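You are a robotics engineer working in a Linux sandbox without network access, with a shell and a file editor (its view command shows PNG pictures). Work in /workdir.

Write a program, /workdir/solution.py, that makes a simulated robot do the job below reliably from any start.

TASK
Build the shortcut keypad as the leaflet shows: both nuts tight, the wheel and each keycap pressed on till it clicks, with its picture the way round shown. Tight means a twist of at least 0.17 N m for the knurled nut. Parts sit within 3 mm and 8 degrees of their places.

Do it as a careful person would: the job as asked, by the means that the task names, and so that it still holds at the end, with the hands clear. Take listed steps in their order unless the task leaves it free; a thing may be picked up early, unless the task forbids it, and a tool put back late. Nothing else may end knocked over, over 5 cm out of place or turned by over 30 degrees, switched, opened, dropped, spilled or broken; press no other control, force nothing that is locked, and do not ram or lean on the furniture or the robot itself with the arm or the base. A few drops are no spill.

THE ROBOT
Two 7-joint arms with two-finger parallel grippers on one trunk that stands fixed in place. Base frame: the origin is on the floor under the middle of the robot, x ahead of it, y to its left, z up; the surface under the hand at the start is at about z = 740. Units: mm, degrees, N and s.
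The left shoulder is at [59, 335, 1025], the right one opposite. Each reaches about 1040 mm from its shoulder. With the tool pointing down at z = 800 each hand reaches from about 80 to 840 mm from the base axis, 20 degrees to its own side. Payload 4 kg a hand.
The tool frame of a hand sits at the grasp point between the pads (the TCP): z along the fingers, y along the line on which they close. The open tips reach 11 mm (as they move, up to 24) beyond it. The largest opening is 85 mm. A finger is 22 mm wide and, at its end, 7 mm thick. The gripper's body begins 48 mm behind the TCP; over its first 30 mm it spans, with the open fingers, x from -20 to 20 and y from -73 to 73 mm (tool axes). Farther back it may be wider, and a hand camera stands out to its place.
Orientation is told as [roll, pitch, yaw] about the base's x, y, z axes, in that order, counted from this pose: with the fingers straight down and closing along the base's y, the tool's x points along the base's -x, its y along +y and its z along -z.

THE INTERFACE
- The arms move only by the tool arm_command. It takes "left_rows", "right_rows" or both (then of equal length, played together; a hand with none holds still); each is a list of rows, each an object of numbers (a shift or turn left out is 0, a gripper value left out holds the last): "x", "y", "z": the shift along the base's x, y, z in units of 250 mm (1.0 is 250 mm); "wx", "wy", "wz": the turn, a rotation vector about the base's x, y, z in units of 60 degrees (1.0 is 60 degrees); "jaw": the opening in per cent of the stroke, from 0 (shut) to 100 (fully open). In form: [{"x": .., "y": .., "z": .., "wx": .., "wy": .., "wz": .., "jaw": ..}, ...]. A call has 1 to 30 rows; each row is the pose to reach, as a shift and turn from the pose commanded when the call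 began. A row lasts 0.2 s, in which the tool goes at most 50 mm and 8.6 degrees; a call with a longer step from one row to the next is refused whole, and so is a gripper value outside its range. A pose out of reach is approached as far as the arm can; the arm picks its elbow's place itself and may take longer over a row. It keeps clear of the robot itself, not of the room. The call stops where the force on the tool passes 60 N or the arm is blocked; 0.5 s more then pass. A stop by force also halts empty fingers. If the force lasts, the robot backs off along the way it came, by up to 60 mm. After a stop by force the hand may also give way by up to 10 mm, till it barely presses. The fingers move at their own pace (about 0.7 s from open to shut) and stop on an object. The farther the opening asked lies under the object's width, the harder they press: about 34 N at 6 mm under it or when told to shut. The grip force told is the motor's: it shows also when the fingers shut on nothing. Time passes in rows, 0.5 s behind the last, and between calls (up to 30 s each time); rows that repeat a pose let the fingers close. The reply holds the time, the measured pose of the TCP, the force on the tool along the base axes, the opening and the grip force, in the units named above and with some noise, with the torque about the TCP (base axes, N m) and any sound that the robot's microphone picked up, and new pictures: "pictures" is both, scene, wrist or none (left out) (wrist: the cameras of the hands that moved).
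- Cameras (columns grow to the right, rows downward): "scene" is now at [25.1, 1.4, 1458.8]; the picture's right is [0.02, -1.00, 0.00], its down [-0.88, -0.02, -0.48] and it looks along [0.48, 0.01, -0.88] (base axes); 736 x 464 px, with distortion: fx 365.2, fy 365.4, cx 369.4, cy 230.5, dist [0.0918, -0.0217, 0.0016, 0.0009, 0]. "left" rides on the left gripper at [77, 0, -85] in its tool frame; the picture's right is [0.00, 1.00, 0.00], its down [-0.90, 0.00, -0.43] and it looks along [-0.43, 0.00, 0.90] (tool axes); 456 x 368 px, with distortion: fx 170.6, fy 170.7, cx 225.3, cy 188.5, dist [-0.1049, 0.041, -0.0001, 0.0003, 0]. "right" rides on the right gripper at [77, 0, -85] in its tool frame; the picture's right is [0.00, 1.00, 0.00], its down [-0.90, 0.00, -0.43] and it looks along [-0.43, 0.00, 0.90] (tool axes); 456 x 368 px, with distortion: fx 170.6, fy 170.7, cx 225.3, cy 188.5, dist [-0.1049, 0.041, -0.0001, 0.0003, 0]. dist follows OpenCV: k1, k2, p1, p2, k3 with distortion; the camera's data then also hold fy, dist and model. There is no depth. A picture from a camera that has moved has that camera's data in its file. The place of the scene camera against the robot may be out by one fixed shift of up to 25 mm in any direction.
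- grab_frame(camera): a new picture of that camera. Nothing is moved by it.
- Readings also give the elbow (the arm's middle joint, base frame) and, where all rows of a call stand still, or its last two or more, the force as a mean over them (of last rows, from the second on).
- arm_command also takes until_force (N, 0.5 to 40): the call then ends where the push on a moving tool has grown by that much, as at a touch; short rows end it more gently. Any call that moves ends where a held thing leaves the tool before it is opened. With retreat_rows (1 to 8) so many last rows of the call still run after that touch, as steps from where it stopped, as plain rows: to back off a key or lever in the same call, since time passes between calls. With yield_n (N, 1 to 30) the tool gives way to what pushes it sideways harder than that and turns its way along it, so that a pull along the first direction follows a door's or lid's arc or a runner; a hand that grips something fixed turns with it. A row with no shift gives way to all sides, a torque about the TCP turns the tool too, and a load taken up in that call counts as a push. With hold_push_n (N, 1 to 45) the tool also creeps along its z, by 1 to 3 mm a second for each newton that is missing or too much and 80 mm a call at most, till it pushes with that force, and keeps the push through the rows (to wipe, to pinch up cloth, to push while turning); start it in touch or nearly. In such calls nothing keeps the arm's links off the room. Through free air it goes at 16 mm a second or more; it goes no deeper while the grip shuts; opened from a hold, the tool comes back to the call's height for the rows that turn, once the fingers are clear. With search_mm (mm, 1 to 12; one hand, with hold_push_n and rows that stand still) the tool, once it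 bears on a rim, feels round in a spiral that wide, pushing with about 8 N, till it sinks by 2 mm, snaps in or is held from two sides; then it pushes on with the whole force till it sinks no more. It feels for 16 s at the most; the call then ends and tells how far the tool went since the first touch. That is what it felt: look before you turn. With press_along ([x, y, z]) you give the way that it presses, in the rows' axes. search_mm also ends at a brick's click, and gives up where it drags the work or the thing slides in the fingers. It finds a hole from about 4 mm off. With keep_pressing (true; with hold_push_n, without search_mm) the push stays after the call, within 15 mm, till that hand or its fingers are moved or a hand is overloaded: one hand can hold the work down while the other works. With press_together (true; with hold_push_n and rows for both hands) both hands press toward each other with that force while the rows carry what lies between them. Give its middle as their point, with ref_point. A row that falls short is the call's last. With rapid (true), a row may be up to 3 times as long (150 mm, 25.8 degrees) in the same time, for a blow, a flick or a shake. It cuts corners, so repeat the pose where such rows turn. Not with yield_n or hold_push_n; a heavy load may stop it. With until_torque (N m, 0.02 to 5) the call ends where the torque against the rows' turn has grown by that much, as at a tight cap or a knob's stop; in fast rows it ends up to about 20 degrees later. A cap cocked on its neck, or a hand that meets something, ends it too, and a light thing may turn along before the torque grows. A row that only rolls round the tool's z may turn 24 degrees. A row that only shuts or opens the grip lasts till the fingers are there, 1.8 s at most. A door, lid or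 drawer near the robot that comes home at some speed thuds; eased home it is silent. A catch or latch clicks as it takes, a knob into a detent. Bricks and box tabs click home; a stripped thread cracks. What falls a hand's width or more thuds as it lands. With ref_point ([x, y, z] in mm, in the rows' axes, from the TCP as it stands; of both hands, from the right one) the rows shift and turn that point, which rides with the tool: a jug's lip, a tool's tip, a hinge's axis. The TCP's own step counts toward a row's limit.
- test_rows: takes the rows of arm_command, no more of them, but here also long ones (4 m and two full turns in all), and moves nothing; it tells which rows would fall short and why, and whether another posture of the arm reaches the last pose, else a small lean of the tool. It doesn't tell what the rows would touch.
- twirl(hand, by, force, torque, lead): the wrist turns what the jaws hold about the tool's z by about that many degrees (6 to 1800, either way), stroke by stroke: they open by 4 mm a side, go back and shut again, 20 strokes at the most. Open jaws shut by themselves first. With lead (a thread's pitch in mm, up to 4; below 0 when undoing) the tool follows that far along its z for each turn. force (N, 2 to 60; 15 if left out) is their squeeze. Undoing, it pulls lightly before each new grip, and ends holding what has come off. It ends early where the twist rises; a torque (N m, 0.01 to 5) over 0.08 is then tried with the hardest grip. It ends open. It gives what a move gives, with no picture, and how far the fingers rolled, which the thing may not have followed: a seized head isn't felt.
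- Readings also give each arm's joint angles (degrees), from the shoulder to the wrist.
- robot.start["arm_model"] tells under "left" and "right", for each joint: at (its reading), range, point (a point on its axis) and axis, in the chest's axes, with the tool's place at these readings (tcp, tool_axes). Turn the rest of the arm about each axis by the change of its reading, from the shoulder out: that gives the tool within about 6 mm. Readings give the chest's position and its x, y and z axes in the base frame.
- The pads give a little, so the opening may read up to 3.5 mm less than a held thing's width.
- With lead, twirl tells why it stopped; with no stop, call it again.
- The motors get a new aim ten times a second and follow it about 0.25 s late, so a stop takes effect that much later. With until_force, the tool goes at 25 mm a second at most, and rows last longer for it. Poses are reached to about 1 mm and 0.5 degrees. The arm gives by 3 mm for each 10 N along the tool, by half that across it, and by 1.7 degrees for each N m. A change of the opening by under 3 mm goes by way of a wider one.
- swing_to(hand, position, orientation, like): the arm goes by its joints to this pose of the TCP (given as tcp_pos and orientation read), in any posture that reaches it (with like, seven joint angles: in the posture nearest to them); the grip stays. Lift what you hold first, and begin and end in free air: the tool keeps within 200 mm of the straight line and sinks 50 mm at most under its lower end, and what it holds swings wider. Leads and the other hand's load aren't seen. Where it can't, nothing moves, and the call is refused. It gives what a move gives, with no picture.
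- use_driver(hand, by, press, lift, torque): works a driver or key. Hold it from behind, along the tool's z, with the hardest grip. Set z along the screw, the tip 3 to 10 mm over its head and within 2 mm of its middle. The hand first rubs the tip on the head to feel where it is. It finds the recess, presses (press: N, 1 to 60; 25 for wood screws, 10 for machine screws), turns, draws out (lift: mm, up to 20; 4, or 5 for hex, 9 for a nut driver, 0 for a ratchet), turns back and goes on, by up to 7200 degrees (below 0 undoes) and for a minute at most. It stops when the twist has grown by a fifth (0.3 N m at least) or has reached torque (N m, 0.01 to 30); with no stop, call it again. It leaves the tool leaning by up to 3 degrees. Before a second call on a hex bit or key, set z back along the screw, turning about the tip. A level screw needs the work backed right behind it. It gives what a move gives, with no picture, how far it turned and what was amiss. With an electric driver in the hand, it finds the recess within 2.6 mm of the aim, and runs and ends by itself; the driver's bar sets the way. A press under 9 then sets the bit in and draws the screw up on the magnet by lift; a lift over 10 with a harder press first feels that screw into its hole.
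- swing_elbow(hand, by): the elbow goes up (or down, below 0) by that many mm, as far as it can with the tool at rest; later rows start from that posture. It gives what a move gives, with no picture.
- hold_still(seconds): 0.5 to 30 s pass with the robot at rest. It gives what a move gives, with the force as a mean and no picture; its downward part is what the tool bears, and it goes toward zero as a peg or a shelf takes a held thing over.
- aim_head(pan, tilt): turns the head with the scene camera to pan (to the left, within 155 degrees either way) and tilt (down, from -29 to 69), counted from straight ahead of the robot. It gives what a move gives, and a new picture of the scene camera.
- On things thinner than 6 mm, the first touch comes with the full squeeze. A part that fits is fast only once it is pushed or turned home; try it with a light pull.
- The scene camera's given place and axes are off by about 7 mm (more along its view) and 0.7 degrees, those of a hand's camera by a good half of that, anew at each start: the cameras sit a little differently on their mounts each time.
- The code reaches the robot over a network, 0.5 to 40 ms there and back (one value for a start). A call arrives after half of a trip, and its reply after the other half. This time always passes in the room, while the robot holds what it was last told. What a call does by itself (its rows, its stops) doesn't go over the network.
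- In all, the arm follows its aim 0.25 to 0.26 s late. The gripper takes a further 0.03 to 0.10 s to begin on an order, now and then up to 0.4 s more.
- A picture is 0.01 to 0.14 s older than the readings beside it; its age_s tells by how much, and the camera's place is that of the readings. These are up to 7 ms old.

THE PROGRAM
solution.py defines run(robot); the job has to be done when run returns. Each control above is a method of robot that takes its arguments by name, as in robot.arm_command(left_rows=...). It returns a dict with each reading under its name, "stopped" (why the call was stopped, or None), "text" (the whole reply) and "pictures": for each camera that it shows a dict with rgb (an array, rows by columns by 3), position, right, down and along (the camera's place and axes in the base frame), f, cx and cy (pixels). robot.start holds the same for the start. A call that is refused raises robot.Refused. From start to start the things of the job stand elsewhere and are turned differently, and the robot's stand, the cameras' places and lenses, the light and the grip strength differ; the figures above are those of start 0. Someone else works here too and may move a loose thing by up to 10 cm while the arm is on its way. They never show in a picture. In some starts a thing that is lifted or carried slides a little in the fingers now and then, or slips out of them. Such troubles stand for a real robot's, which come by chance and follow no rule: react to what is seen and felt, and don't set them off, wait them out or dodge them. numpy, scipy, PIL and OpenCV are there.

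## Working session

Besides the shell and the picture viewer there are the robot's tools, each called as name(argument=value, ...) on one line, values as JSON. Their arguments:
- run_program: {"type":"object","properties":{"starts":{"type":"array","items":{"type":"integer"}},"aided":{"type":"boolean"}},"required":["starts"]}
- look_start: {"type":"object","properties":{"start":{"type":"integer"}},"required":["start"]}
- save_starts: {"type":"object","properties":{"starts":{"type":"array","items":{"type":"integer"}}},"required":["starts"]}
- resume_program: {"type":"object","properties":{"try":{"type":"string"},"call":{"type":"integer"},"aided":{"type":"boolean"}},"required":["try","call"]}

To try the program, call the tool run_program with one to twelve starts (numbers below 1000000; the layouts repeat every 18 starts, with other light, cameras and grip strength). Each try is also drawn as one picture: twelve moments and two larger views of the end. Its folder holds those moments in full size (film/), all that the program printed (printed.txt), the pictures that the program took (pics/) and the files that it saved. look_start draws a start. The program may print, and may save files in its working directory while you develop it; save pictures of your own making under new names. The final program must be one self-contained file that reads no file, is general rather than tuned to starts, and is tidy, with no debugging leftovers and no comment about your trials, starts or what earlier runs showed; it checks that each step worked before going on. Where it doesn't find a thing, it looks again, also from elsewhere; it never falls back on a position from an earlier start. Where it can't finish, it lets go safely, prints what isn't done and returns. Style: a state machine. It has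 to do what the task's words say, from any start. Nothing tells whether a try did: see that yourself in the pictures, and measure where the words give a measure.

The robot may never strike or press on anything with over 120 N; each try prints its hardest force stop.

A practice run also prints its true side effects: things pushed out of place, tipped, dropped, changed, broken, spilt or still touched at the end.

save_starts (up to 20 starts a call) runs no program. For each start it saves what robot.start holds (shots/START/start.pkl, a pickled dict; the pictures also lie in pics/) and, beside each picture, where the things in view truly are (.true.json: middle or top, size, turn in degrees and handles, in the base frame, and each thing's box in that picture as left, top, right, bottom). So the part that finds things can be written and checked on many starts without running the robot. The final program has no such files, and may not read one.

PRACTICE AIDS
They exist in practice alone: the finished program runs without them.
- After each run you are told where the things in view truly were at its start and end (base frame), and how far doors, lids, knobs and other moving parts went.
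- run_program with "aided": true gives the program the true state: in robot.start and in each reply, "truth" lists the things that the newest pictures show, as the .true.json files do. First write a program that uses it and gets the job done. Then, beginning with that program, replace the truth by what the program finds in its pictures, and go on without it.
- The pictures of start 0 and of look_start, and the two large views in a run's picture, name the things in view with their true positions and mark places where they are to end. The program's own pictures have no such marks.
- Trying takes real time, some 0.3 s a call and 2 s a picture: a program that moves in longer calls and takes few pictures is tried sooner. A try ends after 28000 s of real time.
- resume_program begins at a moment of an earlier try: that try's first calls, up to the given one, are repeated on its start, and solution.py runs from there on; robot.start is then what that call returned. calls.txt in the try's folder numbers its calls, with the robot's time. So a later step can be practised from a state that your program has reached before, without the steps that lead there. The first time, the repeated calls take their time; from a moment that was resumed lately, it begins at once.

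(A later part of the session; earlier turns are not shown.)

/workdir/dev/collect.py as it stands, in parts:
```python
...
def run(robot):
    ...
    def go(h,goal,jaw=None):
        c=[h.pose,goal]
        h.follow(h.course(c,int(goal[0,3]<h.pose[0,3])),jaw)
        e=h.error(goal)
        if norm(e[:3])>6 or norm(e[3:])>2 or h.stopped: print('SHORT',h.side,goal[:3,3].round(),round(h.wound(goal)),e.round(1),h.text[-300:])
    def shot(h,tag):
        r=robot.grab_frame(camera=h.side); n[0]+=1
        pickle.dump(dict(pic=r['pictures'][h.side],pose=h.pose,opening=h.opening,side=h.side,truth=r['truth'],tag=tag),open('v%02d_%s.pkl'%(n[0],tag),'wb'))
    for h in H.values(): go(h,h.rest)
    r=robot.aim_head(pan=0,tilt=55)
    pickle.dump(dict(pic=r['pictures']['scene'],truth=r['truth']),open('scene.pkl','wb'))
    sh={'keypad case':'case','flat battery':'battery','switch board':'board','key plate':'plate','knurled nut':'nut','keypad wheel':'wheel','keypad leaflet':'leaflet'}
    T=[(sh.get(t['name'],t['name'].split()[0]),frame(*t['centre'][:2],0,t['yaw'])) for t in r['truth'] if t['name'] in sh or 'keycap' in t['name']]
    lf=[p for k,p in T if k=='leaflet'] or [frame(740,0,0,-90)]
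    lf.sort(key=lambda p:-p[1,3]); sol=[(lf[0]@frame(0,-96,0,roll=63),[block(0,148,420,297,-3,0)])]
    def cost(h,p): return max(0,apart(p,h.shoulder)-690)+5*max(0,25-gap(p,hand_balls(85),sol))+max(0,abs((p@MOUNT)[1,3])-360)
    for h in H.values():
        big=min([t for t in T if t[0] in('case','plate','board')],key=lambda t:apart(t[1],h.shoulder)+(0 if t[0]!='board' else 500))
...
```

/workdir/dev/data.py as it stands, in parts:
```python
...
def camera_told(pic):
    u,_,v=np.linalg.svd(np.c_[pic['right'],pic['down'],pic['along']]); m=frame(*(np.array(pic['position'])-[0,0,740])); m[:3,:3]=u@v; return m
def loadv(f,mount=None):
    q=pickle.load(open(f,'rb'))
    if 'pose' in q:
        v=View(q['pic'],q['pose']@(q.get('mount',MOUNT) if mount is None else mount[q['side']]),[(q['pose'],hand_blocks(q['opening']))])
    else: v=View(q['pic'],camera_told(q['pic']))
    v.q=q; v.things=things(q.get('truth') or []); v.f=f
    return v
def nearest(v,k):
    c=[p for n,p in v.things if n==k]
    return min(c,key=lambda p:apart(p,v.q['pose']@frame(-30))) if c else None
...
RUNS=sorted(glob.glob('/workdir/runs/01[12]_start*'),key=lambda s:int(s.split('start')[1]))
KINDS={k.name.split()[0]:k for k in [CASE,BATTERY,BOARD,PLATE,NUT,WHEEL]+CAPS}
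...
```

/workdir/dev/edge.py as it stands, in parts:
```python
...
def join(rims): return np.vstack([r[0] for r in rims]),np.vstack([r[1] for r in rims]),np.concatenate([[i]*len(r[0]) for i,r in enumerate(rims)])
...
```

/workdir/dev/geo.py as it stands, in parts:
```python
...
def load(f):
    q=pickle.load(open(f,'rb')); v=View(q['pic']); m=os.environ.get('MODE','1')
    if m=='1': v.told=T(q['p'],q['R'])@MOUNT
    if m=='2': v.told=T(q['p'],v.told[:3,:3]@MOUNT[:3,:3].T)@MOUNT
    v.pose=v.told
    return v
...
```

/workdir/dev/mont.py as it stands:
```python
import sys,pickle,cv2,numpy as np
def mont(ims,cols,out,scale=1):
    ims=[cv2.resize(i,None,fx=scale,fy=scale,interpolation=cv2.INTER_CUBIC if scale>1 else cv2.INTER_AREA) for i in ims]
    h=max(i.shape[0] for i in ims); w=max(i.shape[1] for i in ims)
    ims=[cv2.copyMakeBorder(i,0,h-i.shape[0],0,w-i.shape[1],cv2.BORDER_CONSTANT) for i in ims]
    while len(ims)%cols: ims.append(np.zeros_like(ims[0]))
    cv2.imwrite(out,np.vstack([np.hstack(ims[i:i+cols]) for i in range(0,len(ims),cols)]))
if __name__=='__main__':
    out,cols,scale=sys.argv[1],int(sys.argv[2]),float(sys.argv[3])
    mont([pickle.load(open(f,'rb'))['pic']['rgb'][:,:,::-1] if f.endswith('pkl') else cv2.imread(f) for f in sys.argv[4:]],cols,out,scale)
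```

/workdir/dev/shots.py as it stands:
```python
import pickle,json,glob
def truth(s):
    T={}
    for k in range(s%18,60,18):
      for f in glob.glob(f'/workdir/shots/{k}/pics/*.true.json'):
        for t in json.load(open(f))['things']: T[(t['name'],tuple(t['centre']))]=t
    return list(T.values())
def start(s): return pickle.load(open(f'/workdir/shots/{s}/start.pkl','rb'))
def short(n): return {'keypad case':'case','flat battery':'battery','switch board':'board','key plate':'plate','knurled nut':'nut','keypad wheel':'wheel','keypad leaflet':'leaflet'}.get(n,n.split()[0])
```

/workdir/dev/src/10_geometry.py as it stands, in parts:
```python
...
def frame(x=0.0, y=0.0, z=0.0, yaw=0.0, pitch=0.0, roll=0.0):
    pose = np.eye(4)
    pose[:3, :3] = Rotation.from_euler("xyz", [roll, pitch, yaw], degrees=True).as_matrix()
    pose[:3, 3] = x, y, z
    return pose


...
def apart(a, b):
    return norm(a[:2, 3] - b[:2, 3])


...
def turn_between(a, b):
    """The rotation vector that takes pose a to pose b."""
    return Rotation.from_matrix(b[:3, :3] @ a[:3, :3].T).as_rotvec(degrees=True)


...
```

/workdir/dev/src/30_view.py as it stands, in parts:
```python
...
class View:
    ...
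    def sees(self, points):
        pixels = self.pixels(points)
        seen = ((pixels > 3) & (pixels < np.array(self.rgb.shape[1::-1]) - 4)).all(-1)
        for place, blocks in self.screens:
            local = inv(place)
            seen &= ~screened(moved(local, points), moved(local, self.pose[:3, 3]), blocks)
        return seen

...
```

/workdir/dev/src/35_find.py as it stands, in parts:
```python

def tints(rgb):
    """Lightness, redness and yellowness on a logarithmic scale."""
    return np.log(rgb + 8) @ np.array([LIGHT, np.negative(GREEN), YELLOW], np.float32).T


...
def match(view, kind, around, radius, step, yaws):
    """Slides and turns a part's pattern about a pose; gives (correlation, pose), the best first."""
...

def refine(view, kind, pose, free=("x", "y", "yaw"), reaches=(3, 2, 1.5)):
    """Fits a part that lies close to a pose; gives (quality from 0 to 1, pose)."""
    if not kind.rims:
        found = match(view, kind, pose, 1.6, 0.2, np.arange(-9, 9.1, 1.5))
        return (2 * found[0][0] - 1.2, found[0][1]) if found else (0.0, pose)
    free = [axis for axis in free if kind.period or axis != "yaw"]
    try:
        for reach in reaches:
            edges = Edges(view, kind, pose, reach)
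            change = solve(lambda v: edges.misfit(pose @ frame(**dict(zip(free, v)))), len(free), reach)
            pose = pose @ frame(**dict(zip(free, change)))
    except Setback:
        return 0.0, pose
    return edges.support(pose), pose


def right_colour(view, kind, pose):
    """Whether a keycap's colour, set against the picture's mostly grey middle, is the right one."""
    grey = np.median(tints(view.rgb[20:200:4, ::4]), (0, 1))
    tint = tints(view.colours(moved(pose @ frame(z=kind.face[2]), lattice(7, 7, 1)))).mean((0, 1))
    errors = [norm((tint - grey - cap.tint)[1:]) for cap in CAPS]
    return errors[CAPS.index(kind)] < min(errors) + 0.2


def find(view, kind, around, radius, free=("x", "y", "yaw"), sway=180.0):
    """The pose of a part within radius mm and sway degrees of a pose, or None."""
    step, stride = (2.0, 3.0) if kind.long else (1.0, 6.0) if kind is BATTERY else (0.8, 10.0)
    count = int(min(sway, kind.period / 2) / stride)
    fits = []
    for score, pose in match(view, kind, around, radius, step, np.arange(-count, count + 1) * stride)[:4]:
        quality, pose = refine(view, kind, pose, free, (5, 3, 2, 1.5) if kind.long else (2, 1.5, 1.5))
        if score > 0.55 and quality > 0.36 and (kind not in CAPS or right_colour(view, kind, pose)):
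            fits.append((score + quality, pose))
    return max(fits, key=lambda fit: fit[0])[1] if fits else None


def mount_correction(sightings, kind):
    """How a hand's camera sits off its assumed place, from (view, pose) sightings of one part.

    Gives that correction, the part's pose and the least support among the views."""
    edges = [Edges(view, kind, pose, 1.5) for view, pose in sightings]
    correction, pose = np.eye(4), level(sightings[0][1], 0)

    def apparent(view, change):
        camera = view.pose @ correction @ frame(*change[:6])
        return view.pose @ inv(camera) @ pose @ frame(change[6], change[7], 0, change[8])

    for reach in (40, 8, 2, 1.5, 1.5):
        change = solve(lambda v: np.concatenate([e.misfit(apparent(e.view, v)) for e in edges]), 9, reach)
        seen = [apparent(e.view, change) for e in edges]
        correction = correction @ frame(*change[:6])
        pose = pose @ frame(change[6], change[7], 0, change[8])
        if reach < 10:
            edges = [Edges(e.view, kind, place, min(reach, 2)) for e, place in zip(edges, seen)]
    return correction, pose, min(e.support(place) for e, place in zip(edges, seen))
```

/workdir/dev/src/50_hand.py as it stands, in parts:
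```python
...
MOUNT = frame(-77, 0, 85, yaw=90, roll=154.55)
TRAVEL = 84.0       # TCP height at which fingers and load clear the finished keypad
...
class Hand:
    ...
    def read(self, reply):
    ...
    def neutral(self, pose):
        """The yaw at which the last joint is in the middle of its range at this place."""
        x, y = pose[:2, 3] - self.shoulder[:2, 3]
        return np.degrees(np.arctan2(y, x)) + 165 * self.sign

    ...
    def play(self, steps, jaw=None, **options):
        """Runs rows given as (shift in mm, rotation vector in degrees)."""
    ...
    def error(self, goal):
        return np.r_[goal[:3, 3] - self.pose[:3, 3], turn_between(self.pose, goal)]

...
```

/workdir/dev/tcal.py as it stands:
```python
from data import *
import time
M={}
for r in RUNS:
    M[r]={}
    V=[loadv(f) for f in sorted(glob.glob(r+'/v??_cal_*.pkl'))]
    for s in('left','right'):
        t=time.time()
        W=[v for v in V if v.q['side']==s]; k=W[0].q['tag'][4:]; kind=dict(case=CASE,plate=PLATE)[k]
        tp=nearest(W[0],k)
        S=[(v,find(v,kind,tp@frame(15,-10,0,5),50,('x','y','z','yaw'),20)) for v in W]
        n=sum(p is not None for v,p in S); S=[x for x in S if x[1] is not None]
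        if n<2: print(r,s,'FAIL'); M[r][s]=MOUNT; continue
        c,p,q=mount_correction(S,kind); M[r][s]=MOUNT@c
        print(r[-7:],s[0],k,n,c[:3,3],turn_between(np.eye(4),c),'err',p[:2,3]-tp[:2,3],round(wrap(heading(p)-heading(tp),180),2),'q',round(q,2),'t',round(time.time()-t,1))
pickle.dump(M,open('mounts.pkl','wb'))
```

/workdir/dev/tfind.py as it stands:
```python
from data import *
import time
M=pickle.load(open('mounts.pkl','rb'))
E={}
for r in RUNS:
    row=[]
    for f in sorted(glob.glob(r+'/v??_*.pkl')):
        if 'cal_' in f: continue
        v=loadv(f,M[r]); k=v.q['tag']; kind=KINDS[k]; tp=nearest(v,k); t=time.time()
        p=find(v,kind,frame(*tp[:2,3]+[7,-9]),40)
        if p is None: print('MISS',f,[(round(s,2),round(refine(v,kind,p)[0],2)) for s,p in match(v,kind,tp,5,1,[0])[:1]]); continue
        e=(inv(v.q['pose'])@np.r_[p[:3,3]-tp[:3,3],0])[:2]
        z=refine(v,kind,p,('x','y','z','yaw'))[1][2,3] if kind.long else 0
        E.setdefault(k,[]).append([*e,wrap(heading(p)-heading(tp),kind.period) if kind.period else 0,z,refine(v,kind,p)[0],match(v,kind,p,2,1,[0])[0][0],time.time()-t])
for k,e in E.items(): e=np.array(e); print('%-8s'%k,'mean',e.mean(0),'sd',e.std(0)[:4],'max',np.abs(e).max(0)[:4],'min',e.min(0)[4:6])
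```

View /workdir/tmp/a.png

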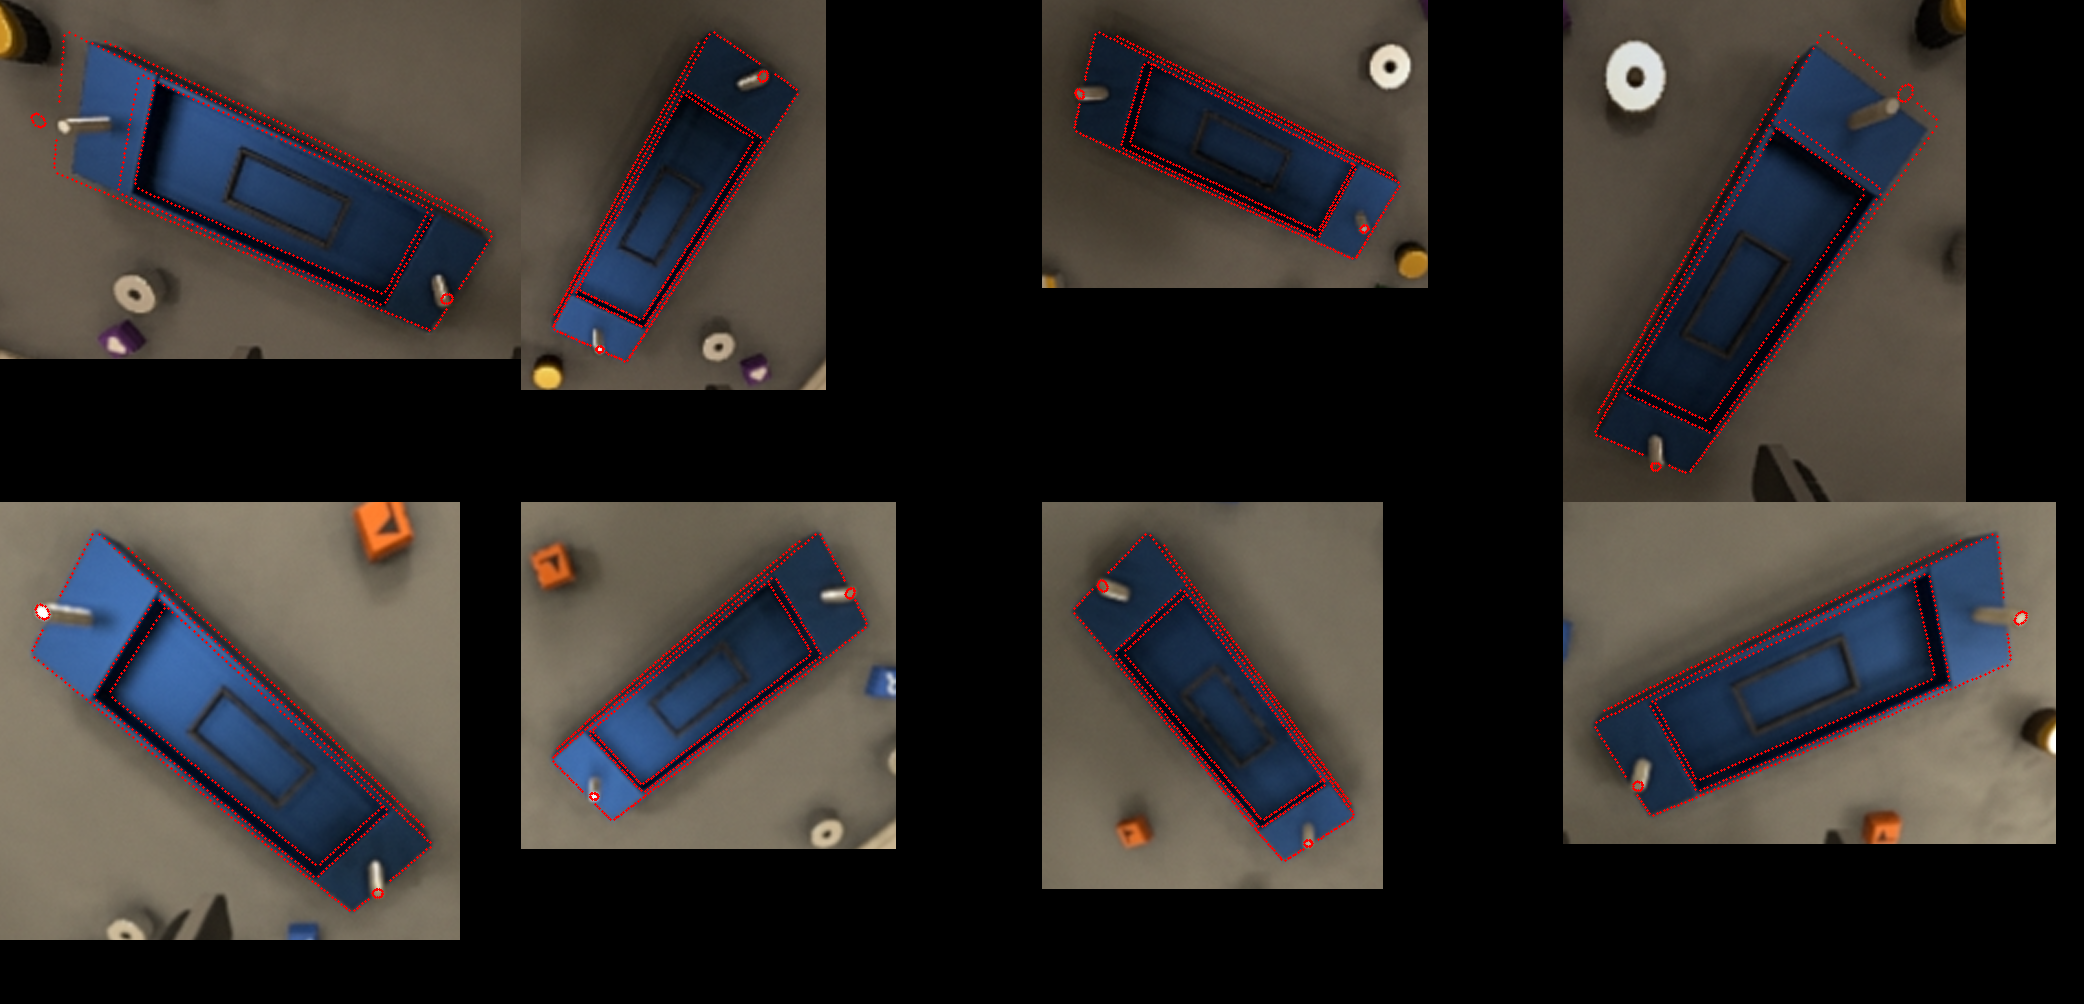

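```bash
cd /workdir/dev; python3 - <<'EOF'
s=open('src/35_find.py').read()
a=s.index('def find('); b=s.index('def mount_correction')
s=s[:a]+'''def find(view, kind, around, radius, sway=180.0, free=FLAT, heights=(0,)):
    """The pose of a part within radius mm and sway degrees of a pose, or None."""
    step, stride = (2.0, 3.0) if kind.long else (1.0, 6.0) if kind is BATTERY else (0.8, 10.0)
    count = int(min(sway, kind.period / 2) / stride)
    fits = []
    for height in heights:
        found = match(view, kind, frame(z=height) @ around, radius, step,
                      np.arange(-count, count + 1) * stride)
        for score, rough in found[:4]:
            if score < 0.55 or (kind in CAPS and not right_colour(view, kind, rough)):
                continue
            for x, yaw in ((0, 0), (-3, 1), (3, -1), (-6, -1), (6, 1))[:5 if kind.long else 1]:
                quality, pose = refine(view, kind, rough @ frame(x, yaw=yaw), free)
                if quality > 0.36:
                    fits.append((quality + score / 4, pose))
    return max(fits, key=lambda fit: fit[0])[1] if fits else None


'''+s[b:]
s=s.replace('def refine(view, kind, pose, free=("x", "y", "yaw"), reaches=(3, 2, 1.5)):','def refine(view, kind, pose, free=FLAT):').replace("for reach in reaches:","for reach in (5, 3, 2, 1.5) if kind.long else (2, 1.5, 1.5):")
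s=s.replace('\ndef tints(','\nFLAT = ("x", "y", "yaw")\n\n\ndef tints(',1)
open('src/35_find.py','w').write(s)
s=open('tcal.py').read().replace("50,('x','y','z','yaw'),20)","50,20,('x','y','z','yaw'),(-7,0,7))")
open('tcal.py','w').write(s)
s=open('tfind.py').read().replace("        z=refine","        if np.abs(e).max()>1.15: print(f[-26:],v.q['side'],e,(inv(v.q['pose'])@tp)[:2,3])\n        z=refine")
open('tfind.py','w').write(s)
EOF
python3 tcal.py | awk '{print $1,$2,$(NF-4),$(NF-2),$NF}' | tr '\n' ';'; python3 tfind.py
```

```text
_start1 l 0.35 0.59 3.6;_start1 r 0.34 0.59 3.4;_start2 l -0.04 0.6 3.3;_start2 r -0.1 0.61 3.4;_start3 l 0.1 0.67 3.4;_start3 r 0.09 0.65 3.7;_start4 l -0.04 0.93 2.9;_start4 r -0.04 0.54 3.6;_start5 l 0.08 0.89 3.1;_start5 r 0.17 0.62 3.6;_start6 l -0.28 0.91 3.3;_start6 r 0.67 0.55 3.6;_start7 l -0.49 0.91 3.2;_start7 r 0.83 0.59 3.5;_start8 l -0.38 0.64 3.2;_start8 r -0.39 0.61 3.3;_start9 l -0.37 0.66 3.3;_start9 r 0.33 0.63 3.6;start11 l -0.64 0.6 3.5;start11 r -0.91 0.6 3.8;start13 l -0.38 0.67 4.0;start13 r -0.23 0.56 4.1;start15 l -0.29 0.68 4.1;start15 r -0.18 0.65 4.1;start16 l -0.27 0.66 4.1;start16 r -0.12 0.62 3.9;start17 l 0.01 0.93 3.2;start17 r -0.23 0.61 3.7;s/012_start5/v10_board.pkl left [-6.3   2.77] [  8.13 -19.81]
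s/012_start5/v18_wheel.pkl right [-0.86  1.19] [-50.1   -1.36]
ns/012_start9/v05_case.pkl left [-0.16 -1.27] [-52.21   0.92]
s/012_start9/v15_green.pkl right [0.02 1.32] [-49.91   0.45]
s/012_start9/v21_white.pkl right [1.31 0.78] [-1.84 -5.56]
s/012_start9/v22_wheel.pkl right [0.71 2.28] [-52.17   3.31]
/012_start11/v17_wheel.pkl right [-1.85  0.09] [-50.21  -0.39]
012_start11/v19_purple.pkl right [-1.72  0.63] [-16.83  -0.42]
ns/012_start13/v07_nut.pkl left [ 29.57 -51.45] [-48.33   0.66]
012_start13/v18_purple.pkl right [-1.53 -0.36] [-48.24  -3.5 ]
/012_start16/v05_black.pkl left [-0.84 -1.6 ] [-49.74   0.01]
case     mean [-0.16 -0.2  -0.04  0.15  0.66  0.89  0.54] sd [0.39 0.42 0.29 0.42] max [0.96 1.27 0.52 1.42] min [0.57 0.85]
battery  mean [-0.09 -0.13  0.05  0.    0.83  0.9   0.1 ] sd [0.32 0.37 0.37 0.  ] max [0.67 0.68 0.66 0.  ] min [0.73 0.87]
nut      mean [ 1.08 -2.07  0.    0.    0.86  0.93  0.04] sd [ 5.82 10.09  0.    0.  ] max [29.57 51.45  0.    0.  ] min [0.81 0.88]
plate    mean [-0.02 -0.05 -0.08 -0.1   0.91  0.94  0.79] sd [0.3  0.56 0.23 0.45] max [0.57 1.09 0.48 1.02] min [0.87 0.92]
board    mean [-0.47 -0.14  0.16  0.18  0.66  0.83  0.93] sd [1.65 0.84 0.27 0.41] max [6.3  2.77 0.68 0.99] min [0.6  0.79]
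wheel    mean [-0.35  0.45  0.    0.    0.63  0.97  0.04] sd [0.62 0.79 0.   0.  ] max [1.85 2.28 0.   0.  ] min [0.54 0.93]
red      mean [ 0.01 -0.12 -0.13  0.    0.75  0.97  0.08] sd [0.55 0.33 0.82 0.  ] max [1.03 0.65 2.5  0.  ] min [0.69 0.94]
orange   mean [0.02 0.04 0.89 0.   0.66 0.91 0.1 ] sd [0.33 0.28 1.24 0.  ] max [0.54 0.6  4.   0.  ] min [0.45 0.81]
yellow   mean [ 0.16 -0.11  0.19  0.    0.74  0.96  0.13] sd [0.3  0.35 0.99 0.  ] max [0.68 0.81 3.   0.  ] min [0.7  0.94]
blue     mean [-0.06 -0.05  0.07  0.    0.73  0.96  0.09] sd [0.44 0.33 0.73 0.  ] max [0.93 0.62 1.   0.  ] min [0.63 0.91]
green    mean [-0.25 -0.05  0.11  0.    0.77  0.98  0.09] sd [0.29 0.58 0.63 0.  ] max [0.77 1.32 1.   0.  ] min [0.74 0.96]
black    mean [-0.04 -0.23  0.42  0.    0.74  0.97  0.08] sd [0.38 0.54 0.61 0.  ] max [0.84 1.6  1.5  0.  ] min [0.66 0.92]
white    mean [ 0.25 -0.08 -0.14  0.    0.77  0.98  0.15] sd [0.47 0.34 0.74 0.  ] max [1.31 0.78 1.5  0.  ] min [0.76 0.97]
purple   mean [-0.06  0.17 -0.08  0.    0.77  0.98  0.08] sd [0.72 0.44 1.07 0.  ] max [1.72 1.   2.5  0.  ] min [0.71 0.95]
```

```bash
cd /workdir/dev; cat > t.py <<'EOF'
from data import *
M=pickle.load(open('mounts.pkl','rb'))
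A=[]
for r in RUNS:
    prev=None
    for f in sorted(glob.glob(r+'/v??_*.pkl')):
        v=loadv(f,M[r]); k=v.q['tag']; P=v.q['pose']
        if 'cal_' not in f and not KINDS[k].long:
            tp=nearest(v,k); p=find(v,KINDS[k],frame(*tp[:2,3]),8)
            d=(P-prev)[:2,3]; last_translate=not P[0,3]<prev[0,3]
            A.append([v.q['pic']['age_s'],last_translate,(p-tp)[:2,3]@d/norm(d),norm((p-tp)[:2,3])])
        prev=P
A=np.array(A,float)
for lo,hi in((0,.04),(.04,.07),(.07,.1),(.1,.2)):
    for t in(0,1):
        a=A[(A[:,0]>=lo)&(A[:,0]<hi)&(A[:,1]==t)]
        if len(a): print(lo,hi,t,len(a),a[:,2].mean().round(2),np.sqrt((a[:,3]**2).mean()).round(2))
EOF
python3 t.py
```

```text
0 0.04 0 28 0.04 0.52
0 0.04 1 22 -0.07 0.5
0.04 0.07 0 27 -0.01 0.48
0.04 0.07 1 23 -0.16 0.7
0.07 0.1 0 20 -0.12 0.94
0.07 0.1 1 19 -0.14 0.84
0.1 0.2 0 12 -0.21 0.49
0.1 0.2 1 7 0.18 0.48
```

```bash
cd /workdir/dev; cat > t.py <<'EOF'
from data import *
M=pickle.load(open('mounts.pkl','rb'))
for r in RUNS:
    if not r.endswith(('start9','start11')): continue
    for f in sorted(glob.glob(r+'/v??_*.pkl')):
        v=loadv(f,M[r]); k=v.q['tag'].replace('cal_',''); P=v.q['pose']
        if v.q['side']=='left': continue
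        out=[]
        for n,tp in v.things:
            if n in KINDS and apart(tp,v.pose)<110 and v.sees(tp[None,:3,3])[0]:
                p=find(v,KINDS[n],tp,4,10)
                if p is not None: out.append('%s %s'%(n[:3],((p-tp)[:2,3]).round(1)))
        c=camera_told(v.q['pic'])
        print(f[-14:-4],(c-P@MOUNT)[:3,3].round(1),turn_between(P@MOUNT,c),' '.join(out))
EOF
python3 t.py
```

```text
1_cal_case [ 0.8 -0.4 -1.3] [ 0.   -0.06  0.01] cas [ 0.5 -0.4]
2_cal_case [ 0.5 -0.4 -1. ] [-0.09 -0.01  0.  ] cas [ 0.5 -0.2]
3_cal_case [ 0.2 -0.4 -1. ] [-0.12 -0.01 -0.02] cas [ 0.4 -0.3]
4_cal_case [ 0.4 -0.3 -0.9] [-0.02  0.07  0.03] cas [ 0.5 -0.3]
/v15_green [ 0.7 -0.6 -1.3] [-0.09 -0.06  0.02] red [-0.1 -0.2] gre [0.5 1.3] pur [0.2 0.6]
t9/v16_red [ 0.4 -0.5 -1.1] [-0.07 -0.09  0.05] red [ 0.8 -0.3] gre [0.9 0.8] yel [ 0.2 -0.6] blu [-0.1 -0.4]
9/v17_blue [ 0.4 -0.6 -0.7] [-0.09  0.01 -0.01] red [ 1.5 -0.1] yel [ 0.9 -0.1] blu [0.4 0.1] bla [ 0.6 -0.3]
/v18_black [ 0.5 -0.5 -1. ] [-0.02 -0.01  0.06] bla [ 0.4 -0.1]
v19_purple [ 0.5 -0.2 -1.1] [-0.07 -0.05  0.01] red [ 0.4 -0.8] gre [0.7 0.5] pur [ 0.2 -0.2]
v20_yellow [ 0.7 -0.3 -0.9] [-0.05 -0.04  0.  ] yel [ 0.1 -0.2] blu [-0.7 -0.2] bla [-0.4 -0.2]
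/v21_white [ 0.5 -0.5 -1. ] [-0.07 -0.07 -0.05] whi [1.4 0.5]
/v22_wheel [ 0.4 -0.3 -1. ] [-0.06 -0.04  0.05] ora [ 1. -0.] whe [2.1 1.2]
v23_orange [ 0.2 -0.4 -1.1] [-0.06 -0.04  0.07] ora [ 0.6 -0.1]
3_cal_case [ 0.4 -0.9 -1.6] [-0.02 -0.07  0.08] cas [ 0.7 -0. ] ora [-0.   0.6]
4_cal_case [ 0.3 -1.1 -1.2] [-0.09 -0.01  0.09] cas [0.3 0.1] ora [0.1 0.4]
5_cal_case [ 0.1 -1.1 -1.2] [-0.05  0.01  0.1 ] cas [1.  0.1] nut [ 0.5 -1. ] blu [ 0.1 -0.2]
6_cal_case [ 0.  -0.4 -1.5] [-0.04  0.07  0.09] cas [ 0.3 -0. ] nut [ 0.6 -1.3] blu [ 0.1 -0.2]
/v17_wheel [ 0.4 -0.9 -1.5] [-0.04 -0.1   0.04] ora [-0.4 -0.2] whe [-1.8  0.5]
11/v18_red [ 0.4 -1.1 -1.5] [-0.06 -0.05  0.04] red [-0.8  0.8] gre [-0.6  0.6] pur [-0.3  0.5]
v19_purple [ 0.6 -1.  -1.2] [-0.03 -0.03  0.08] red [-1.   0.7] gre [-1.2  1.1] pur [-1.5  0.8]
/v20_green [ 0.3 -1.1 -1.6] [-0.05 -0.07  0.09] red [-0.3  0.8] gre [-0.3  0.8] pur [-0.1  1. ]
```

```bash
cd /workdir/dev; python3 - <<'EOF'
s=open('collect.py').read()
s=s[:s.index("    for h in H.values():\n        big")]
s+='''    h=H['right']; log=open('log.txt','w')
    for k,p in sorted([t for t in T if t[0]!='leaflet' and t[1][1,3]<0],key=lambda t:abs(t[1][1,3])):
        c=[frame(*p[:2,3],TRAVEL,h.neutral(p)+w*h.sign)@frame(o) for o in(50,20,0) for w in(-110,-70,-145,110)]
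        g=min(c,key=lambda p:cost(h,p))
        go(h,g,32)
        for i in range(3):
            shot(h,k); print(k,i,h.error(g).round(2),file=log); h.play(np.zeros((1,6)))
    log.close()
'''
open('collect2.py','w').write(s)
EOF
cat src/10_geometry.py src/30_view.py src/50_hand.py collect2.py > ../solution.py
```

```text
(no output)
```

run_program(starts=[9], aided=true)

```text
start 9: the program ran to its end; ended at 42 s after 66 calls; force stops 0; side effects: none; picture: runs/013_start9/film.png
truly, at the start (base frame, mm): keypad case middle [486.0, 80.0, 761.0], turned 46.0 degrees; flat battery middle [271.0, 112.0, 746.0], turned 85.0 degrees; switch board middle [412.0, 285.0, 751.0], turned -99.0 degrees; key plate middle [562.0, 312.0, 744.0], turned -89.0 degrees; knurled nut middle [708.0, 309.0, 748.0], turned 5.0 degrees; knurled nut middle [326.0, 292.0, 748.0], turned -117.0 degrees; red keycap middle [429.0, -79.0, 746.0], turned 70.0 degrees; green keycap middle [497.0, -44.0, 746.0], turned 60.0 degrees; yellow keycap middle [359.0, -140.0, 746.0], turned -159.0 degrees; blue keycap middle [383.0, -84.0, 746.0], turned -108.0 degrees; white keycap middle [641.0, -210.0, 746.0], turned 126.0 degrees; black keycap middle [303.0, -97.0, 746.0], turned -83.0 degrees; orange keycap middle [350.0, -270.0, 746.0], turned 11.0 degrees; purple keycap middle [505.0, -117.0, 746.0], turned -180.0 degrees; keypad wheel middle [451.0, -249.0, 748.0], turned 29.0 degrees; keypad leaflet middle [735.0, 42.0, 873.0], turned -82.0 degrees
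truly, at the end (base frame, mm): keypad case middle [486.0, 80.0, 761.0], turned 46.0 degrees; flat battery middle [271.0, 112.0, 746.0], turned 85.0 degrees; switch board middle [412.0, 285.0, 751.0], turned -99.0 degrees; key plate middle [562.0, 312.0, 744.0], turned -89.0 degrees; knurled nut middle [708.0, 309.0, 748.0], turned 5.0 degrees; knurled nut middle [326.0, 292.0, 748.0], turned -117.0 degrees; red keycap middle [429.0, -79.0, 746.0], turned 70.0 degrees; green keycap middle [497.0, -44.0, 746.0], turned 60.0 degrees; yellow keycap middle [359.0, -140.0, 746.0], turned -159.0 degrees; blue keycap middle [383.0, -84.0, 746.0], turned -108.0 degrees; white keycap middle [641.0, -210.0, 746.0], turned 126.0 degrees; black keycap middle [303.0, -97.0, 746.0], turned -83.0 degrees; orange keycap middle [350.0, -270.0, 746.0], turned 11.0 degrees; purple keycap middle [505.0, -117.0, 746.0], turned -180.0 degrees; keypad wheel middle [451.0, -249.0, 748.0], turned 29.0 degrees; putty eraser middle [398.0, -510.0, 749.0], turned -98.0 degrees
SHORT right [544. -62.  84.] 114 [-0.6  2.1 -6.1  0.   0.  -0.3] : 0.1
right_joint angles: [5.7, 53.5, -44.9, 79.6, 39.5, 63.0, 102.0]
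right_elbow: [397.9, -303.3, 1278.8]
right joints allow a turn about the tool's z of: [340.0, -90.0]
chest position: [-0.1, -0.0, 1024.7]
chest axes: [[1.0, 0.0, 0.0], [0.0, 1.0, 0.0], [0.0, 0.0, 1.0]]
head pan, tilt: [-0.1, 54.9]
SHORT right [ 405. -159.   84.] 116 [ 3.2  5.1  0.5  0.2  0.1 -0.2] 0.0
right_joint angles: [-0.8, 35.1, -38.0, 115.9, 33.7, 40.2, 99.5]
right_elbow: [298.5, -340.5, 1369.8]
right joints allow a turn about the tool's z of: [360.0, -110.0]
chest position: [-0.1, -0.0, 1024.7]
chest axes: [[1.0, 0.0, 0.0], [0.0, 1.0, 0.0], [0.0, 0.0, 1.0]]
head pan, tilt: [-0.1, 54.9]
```

```bash
cd /workdir/dev; cat > t.py <<'EOF'
from data import *
M=pickle.load(open('mounts.pkl','rb'))['/workdir/runs/012_start9']
r=sorted(glob.glob('../runs/*_start9'))[-1]
L=open(r+'/log.txt').read().split('\n')
for f,l in zip(sorted(glob.glob(r+'/v??_*.pkl')),L):
    v=loadv(f,M); k=v.q['tag']; tp=nearest(v,k); p=find(v,KINDS[k],tp,4,10)
    print(l,((p-tp)[:2,3]).round(1),v.q['pic']['age_s'])
EOF
python3 t.py
```

```text
green 0 [-0.65  2.06 -6.1   0.    0.   -0.3 ] [-0.2  0.1] 0.108
green 1 [-0.75  0.86 -7.    0.    0.   -0.3 ] [0.6 0.6] 0.101
green 2 [-0.75  0.96 -6.9   0.    0.   -0.3 ] [0.7 0.5] 0.113
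red 0 [ 0.79 -0.86  5.3   0.    0.   -0.02] [ 0.4 -0.8] 0.09
red 1 [ 0.69 -1.06  5.1  -0.03 -0.09 -0.02] [ 0.5 -0.4] 0.111
red 2 [ 0.69 -1.06  5.1  -0.03 -0.09 -0.02] [ 0.5 -0.4] 0.099
blue 0 [-0.05 -0.01  1.3   0.06  0.19 -0.04] [-0.2  0.1] 0.099
blue 1 [-0.05 -0.31  1.5   0.13  0.07 -0.04] [-0.3 -0.1] 0.107
blue 2 [-0.05 -0.31  1.5   0.13  0.07 -0.04] [-0.3 -0.1] 0.095
black 0 [ 1.63 -0.39  0.3   0.22  0.06 -0.11] [-0.1  0.6] 0.105
black 1 [ 1.63 -0.39  0.3   0.2  -0.04 -0.01] [-0.2  0.4] 0.093
black 2 [ 1.53 -0.39  0.3   0.2  -0.04 -0.01] [-0.   0.2] 0.105
purple 0 [-3.25 -3.2  -0.2   0.04 -0.14  0.05] [0.8 1. ] 0.116
purple 1 [-2.95 -3.5  -0.7   0.1   0.17  0.05] [0. 0.] 0.104
purple 2 [-3.25 -3.7  -0.7   0.1   0.17  0.05] [0.4 0.2] 0.116
yellow 0 [ 3.17  5.09  0.5   0.17  0.15 -0.18] [0.5 0.4] 0.103
yellow 1 [ 2.87  4.69  0.6   0.22  0.02 -0.08] [ 0.1 -0.4] 0.091
yellow 2 [ 2.97  4.59  0.7   0.22  0.02 -0.08] [ 0.1 -0.2] 0.103
white 0 [-0.7  -1.6   1.2  -0.03 -0.2   0.02] [1.3 1.7] 0.114
white 1 [-0.2  -1.1   0.9   0.11  0.09  0.02] [0.8 0.6] 0.103
white 2 [-0.2  -1.2   0.8   0.11  0.09  0.02] [0.8 0.6] 0.111
wheel 0 [-0.01  1.04 -1.   -0.01  0.14  0.27] [1.3 1.3] 0.099
wheel 1 [ 0.19  0.84 -0.2   0.06  0.21 -0.03] [0.7 1. ] 0.12
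wheel 2 [ 0.19  0.84 -0.2   0.06  0.21 -0.03] [1.1 0.8] 0.118
orange 0 [-1.48 -0.12 -2.4   0.06  0.22  0.19] [0.6 0.1] 0.119
orange 1 [-1.78 -0.32 -2.2   0.06  0.22  0.09] [ 0.6 -0.1] 0.117
orange 2 [-1.78 -0.32 -2.1   0.06  0.22  0.19] [ 0.6 -0.1] 0.105
```

```bash
cd /workdir/dev; cat > exp.py <<'EOF'
def run(robot):
    np.set_printoptions(precision=1,suppress=True,linewidth=200,sign=' ')
    log=open('log.txt','w')
    h=Hand(robot,'right'); aim=[np.r_[h.pose[:3,3],h.yaw]]
    def go(p,pace=45,tag=None,**kw):
        p=np.array(p,float); d=p-aim[0]; n=int(max(norm(d[:3])/pace,abs(d[3])/8.4))+1
        h.play(np.insert(np.linspace(0,1,n+1)[1:,None]*d,[3,3],0,axis=1),**kw); aim[0]=p
        e=-h.error(frame(*p))
        return e
    g=np.array([450,-100,80,-60.])
    print('first',go(g),file=log)
    def series(tag,offs,**kw):
        print(tag,' '.join('%s'%go(g+np.r_[o,0],**kw)[[0,1,2,5]] for o in offs),file=log)
    series('tiny z',[(0,0,.05*i) for i in range(6)])
    series('z .5',[(0,0,.5*i) for i in range(8)])
    series('x .3',[(.3*i,0,0) for i in range(10)])
    series('y .3',[(0,.3*i,0) for i in range(10)])
    series('z 2 ud',[(0,0,2*(i%2)) for i in range(10)])
    series('z 10 ud',[(0,0,10*(i%2)) for i in range(10)])
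    series('z 10 ud slow',[(0,0,10*(i%2)) for i in range(10)],pace=2)
    series('z 10 ud guard',[(0,0,10*(i%2)) for i in range(10)],until_force=4)
    series('z 60 ud',[(0,0,60*(i%2)) for i in range(10)])
    series('y 200',[(0,-200*(i%2),0) for i in range(9)])
    series('then z',[(0,0,-z) for z in(.2,1,3,10,20)])
    series('y 200 slow',[(0,-200*(i%2),0) for i in range(7)],pace=20)
    series('xz 200',[(-100*(i%2),0,200*(i%2)) for i in range(9)])
    series('then z',[(0,0,-z) for z in(.2,1,3,10,20)])
    log.close()
EOF
cat src/10_geometry.py src/30_view.py src/50_hand.py exp.py > ../solution.py
```

```text
(no output)
```

run_program(starts=[9], aided=true)

```text
start 9: the program ran to its end; ended at 127 s after 120 calls; force stops 0; side effects: none; picture: runs/014_start9/film.png
truly, at the start (base frame, mm): keypad case middle [486.0, 80.0, 761.0], turned 46.0 degrees; flat battery middle [271.0, 112.0, 746.0], turned 85.0 degrees; switch board middle [412.0, 285.0, 751.0], turned -99.0 degrees; key plate middle [562.0, 312.0, 744.0], turned -89.0 degrees; knurled nut middle [708.0, 309.0, 748.0], turned 5.0 degrees; knurled nut middle [326.0, 292.0, 748.0], turned -117.0 degrees; red keycap middle [429.0, -79.0, 746.0], turned 70.0 degrees; green keycap middle [497.0, -44.0, 746.0], turned 60.0 degrees; yellow keycap middle [359.0, -140.0, 746.0], turned -159.0 degrees; blue keycap middle [383.0, -84.0, 746.0], turned -108.0 degrees; white keycap middle [641.0, -210.0, 746.0], turned 126.0 degrees; black keycap middle [303.0, -97.0, 746.0], turned -83.0 degrees; orange keycap middle [350.0, -270.0, 746.0], turned 11.0 degrees; purple keycap middle [505.0, -117.0, 746.0], turned -180.0 degrees; keypad wheel middle [451.0, -249.0, 748.0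], turned 29.0 degrees; keypad leaflet middle [735.0, 42.0, 873.0], turned -82.0 degrees
truly, at the end (base frame, mm): keypad case middle [486.0, 80.0, 761.0], turned 46.0 degrees; flat battery middle [271.0, 112.0, 746.0], turned 85.0 degrees; switch board middle [412.0, 285.0, 751.0], turned -99.0 degrees; key plate middle [562.0, 312.0, 744.0], turned -89.0 degrees; knurled nut middle [708.0, 309.0, 748.0], turned 5.0 degrees; knurled nut middle [326.0, 292.0, 748.0], turned -117.0 degrees; red keycap middle [429.0, -79.0, 746.0], turned 70.0 degrees; green keycap middle [497.0, -44.0, 746.0], turned 60.0 degrees; yellow keycap middle [359.0, -140.0, 746.0], turned -159.0 degrees; blue keycap middle [383.0, -84.0, 746.0], turned -108.0 degrees; white keycap middle [641.0, -210.0, 746.0], turned 126.0 degrees; black keycap middle [303.0, -97.0, 746.0], turned -83.0 degrees; orange keycap middle [350.0, -270.0, 746.0], turned 11.0 degrees; purple keycap middle [505.0, -117.0, 746.0], turned -180.0 degrees; keypad wheel middle [451.0, -249.0, 748.0], turned 29.0 degrees; keypad leaflet middle [735.0, 42.0, 873.0], turned -82.0 degrees
```

```bash
cd /workdir; cat $(ls -d runs/* | tail -1)/log.txt | sed 's/  */ /g; s/\[ /[/g; s/0\././g'
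```

```text
first [-1. .1 2.1 -. .2 -.3]
tiny z [-.6 -.4 2. -.1] [-.5 -.4 2.1 -.1] [-.5 -.4 1.9 -.1] [-.5 -.4 1.8 -.1] [-.5 -.4 1.8 -.1] [-.5 -.4 1.8 -.1]
z .5 [-.8 .7 1. -.1] [-.6 -.2 1.4 -.1] [.4 -.1 1.1 -.1] [.3 -. .6 -.1] [.3 -.4 -1.1 -.1] [-. -.3 -.4 -.1] [-.1 -.3 .1 -.1] [-.1 -.3 -.5 -.1]
x .3 [.1 -.3 -.3 -.1] [-.2 -.5 -1.2 -.1] [-.5 -.5 -1.2 -.1] [-.5 -.8 -1.1 -.1] [.2 -.5 -1.1 -.1] [-.1 -.5 -1.3 -.1] [-.4 -.4 -1.2 -.1] [-.8 .5 -.9 -.1] [-.1 -.8 -1.1 -.1] [-.2 -.3 .1 -.1]
y .3 [-1.1 .4 .1 -.1] [-1. .1 .1 -.1] [-.1 -.4 -.2 -.1] [-.2 -.4 -1. -.1] [-.2 -.7 -.9 -.1] [-.2 -.2 -1. -.1] [-.3 -.5 -1.2 -.1] [-.2 -.8 -1.1 -.1] [-.2 -1.1 -1.1 -.1] [-.2 -1.4 -1.1 -.1]
z 2 ud [-.2 -.6 .1 -.1] [.5 -.8 .5 -.1] [.4 -.7 .2 -.1] [-.6 .3 .4 -.1] [-.5 -.8 .3 -.1] [-.5 -.7 .6 -.1] [-.5 -.6 .3 -.1] [-.6 -.8 .6 -.1] [-1.7 .1 .8 -.1] [-.6 .1 .4 -.1]
z 10 ud [-.7 -.9 -.1 -.1] [-1.3 -. -.7 -.1] [-1.6 1.1 .1 -.1] [-1.2 -.3 -.1 -.1] [-2.5 1.2 -. -.1] [-1.7 1.2 .5 -.1] [-. .3 1.5 -.1] [-.3 .7 .3 -.1] [-.5 -.2 .4 -.1] [-1. -.3 .1 -.1]
z 10 ud slow [.5 -.3 -.2 -.1] [.1 -.3 -.6 -.1] [.4 -. -. -.1] [-.1 -. -.5 -.1] [-.6 -. -.4 -.1] [.9 .1 .6 -.1] [-. -. .5 -.1] [-. -.1 .2 -.1] [.7 -.4 -.8 -.1] [-.1 -. -1. -.1]
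z 10 ud guard [-.1 -.2 -.4 -.1] [-.3 -1.1 -1.1 -.1] [-.6 .1 -.6 -.1] [.9 .1 -.6 -.1] [-.4 -. -.9 -.1] [.2 -.1 -.2 -.1] [-.5 -.8 -1. -.1] [-. -. -.9 -.1] [.1 1.2 -.1 -.1] [.1 .6 -.9 -.1]
z 60 ud [-.6 1.1 -.3 -.1] [-.5 -. 2.8 -.1] [-2.3 -.2 -.2 -.1] [-1.3 .5 -.2 -.1] [-1.6 .1 -.6 -.1] [-2.5 -1.1 -1. -.1] [-1.1 -.8 -.1 -.1] [-1.5 -1.8 1. -.1] [-1.7 1.9 1.9 -.1] [-1.4 -. .1 -.1]
y 200 [-1.6 -.8 -. -.1] [.4 1.2 1.7 -. ] [.2 .2 -.4 -.1] [-3.2 -4.4 -.4 -.1] [-1.3 -2. 3. -.1] [3.9 1. 1.5 -. ] [-2.1 1.7 -.1 -.1] [-2.5 -2.3 -1.2 -. ] [.1 1.9 -1.2 -.1]
then z [-. .9 -.2 -.1] [.1 -.4 -.5 -.1] [.3 .8 -.3 -.1] [.4 -.2 .1 -. ] [.4 -. .2 -. ]
y 200 slow [-.4 -.3 -.6 -.1] [-1. -.4 1. -. ] [.4 -1.9 .7 -.1] [1.1 -2.2 -.5 -. ] [.4 1.2 2.7 -.1] [-.6 .3 -.6 -. ] [-.7 1.4 1. -.1]
xz 200 [-.9 1.3 1.5 -.1] [-.6 .1 4.6 -.1] [1.1 1.3 .5 -.1] [-.4 -3. -2.7 -.1] [-.5 -.5 -. . ] [-1.2 -.1 1.1 -.1] [-.6 4.5 2.3 -. ] [.9 .5 -2.9 -.1] [-.6 1.6 -.5 . ]
then z [-.3 1.3 .1 -.1] [-.3 1.3 -. -.1] [-.8 .4 -1. -.1] [-1.3 .3 -.2 -. ] [-.1 1.2 -.5 -. ]
```

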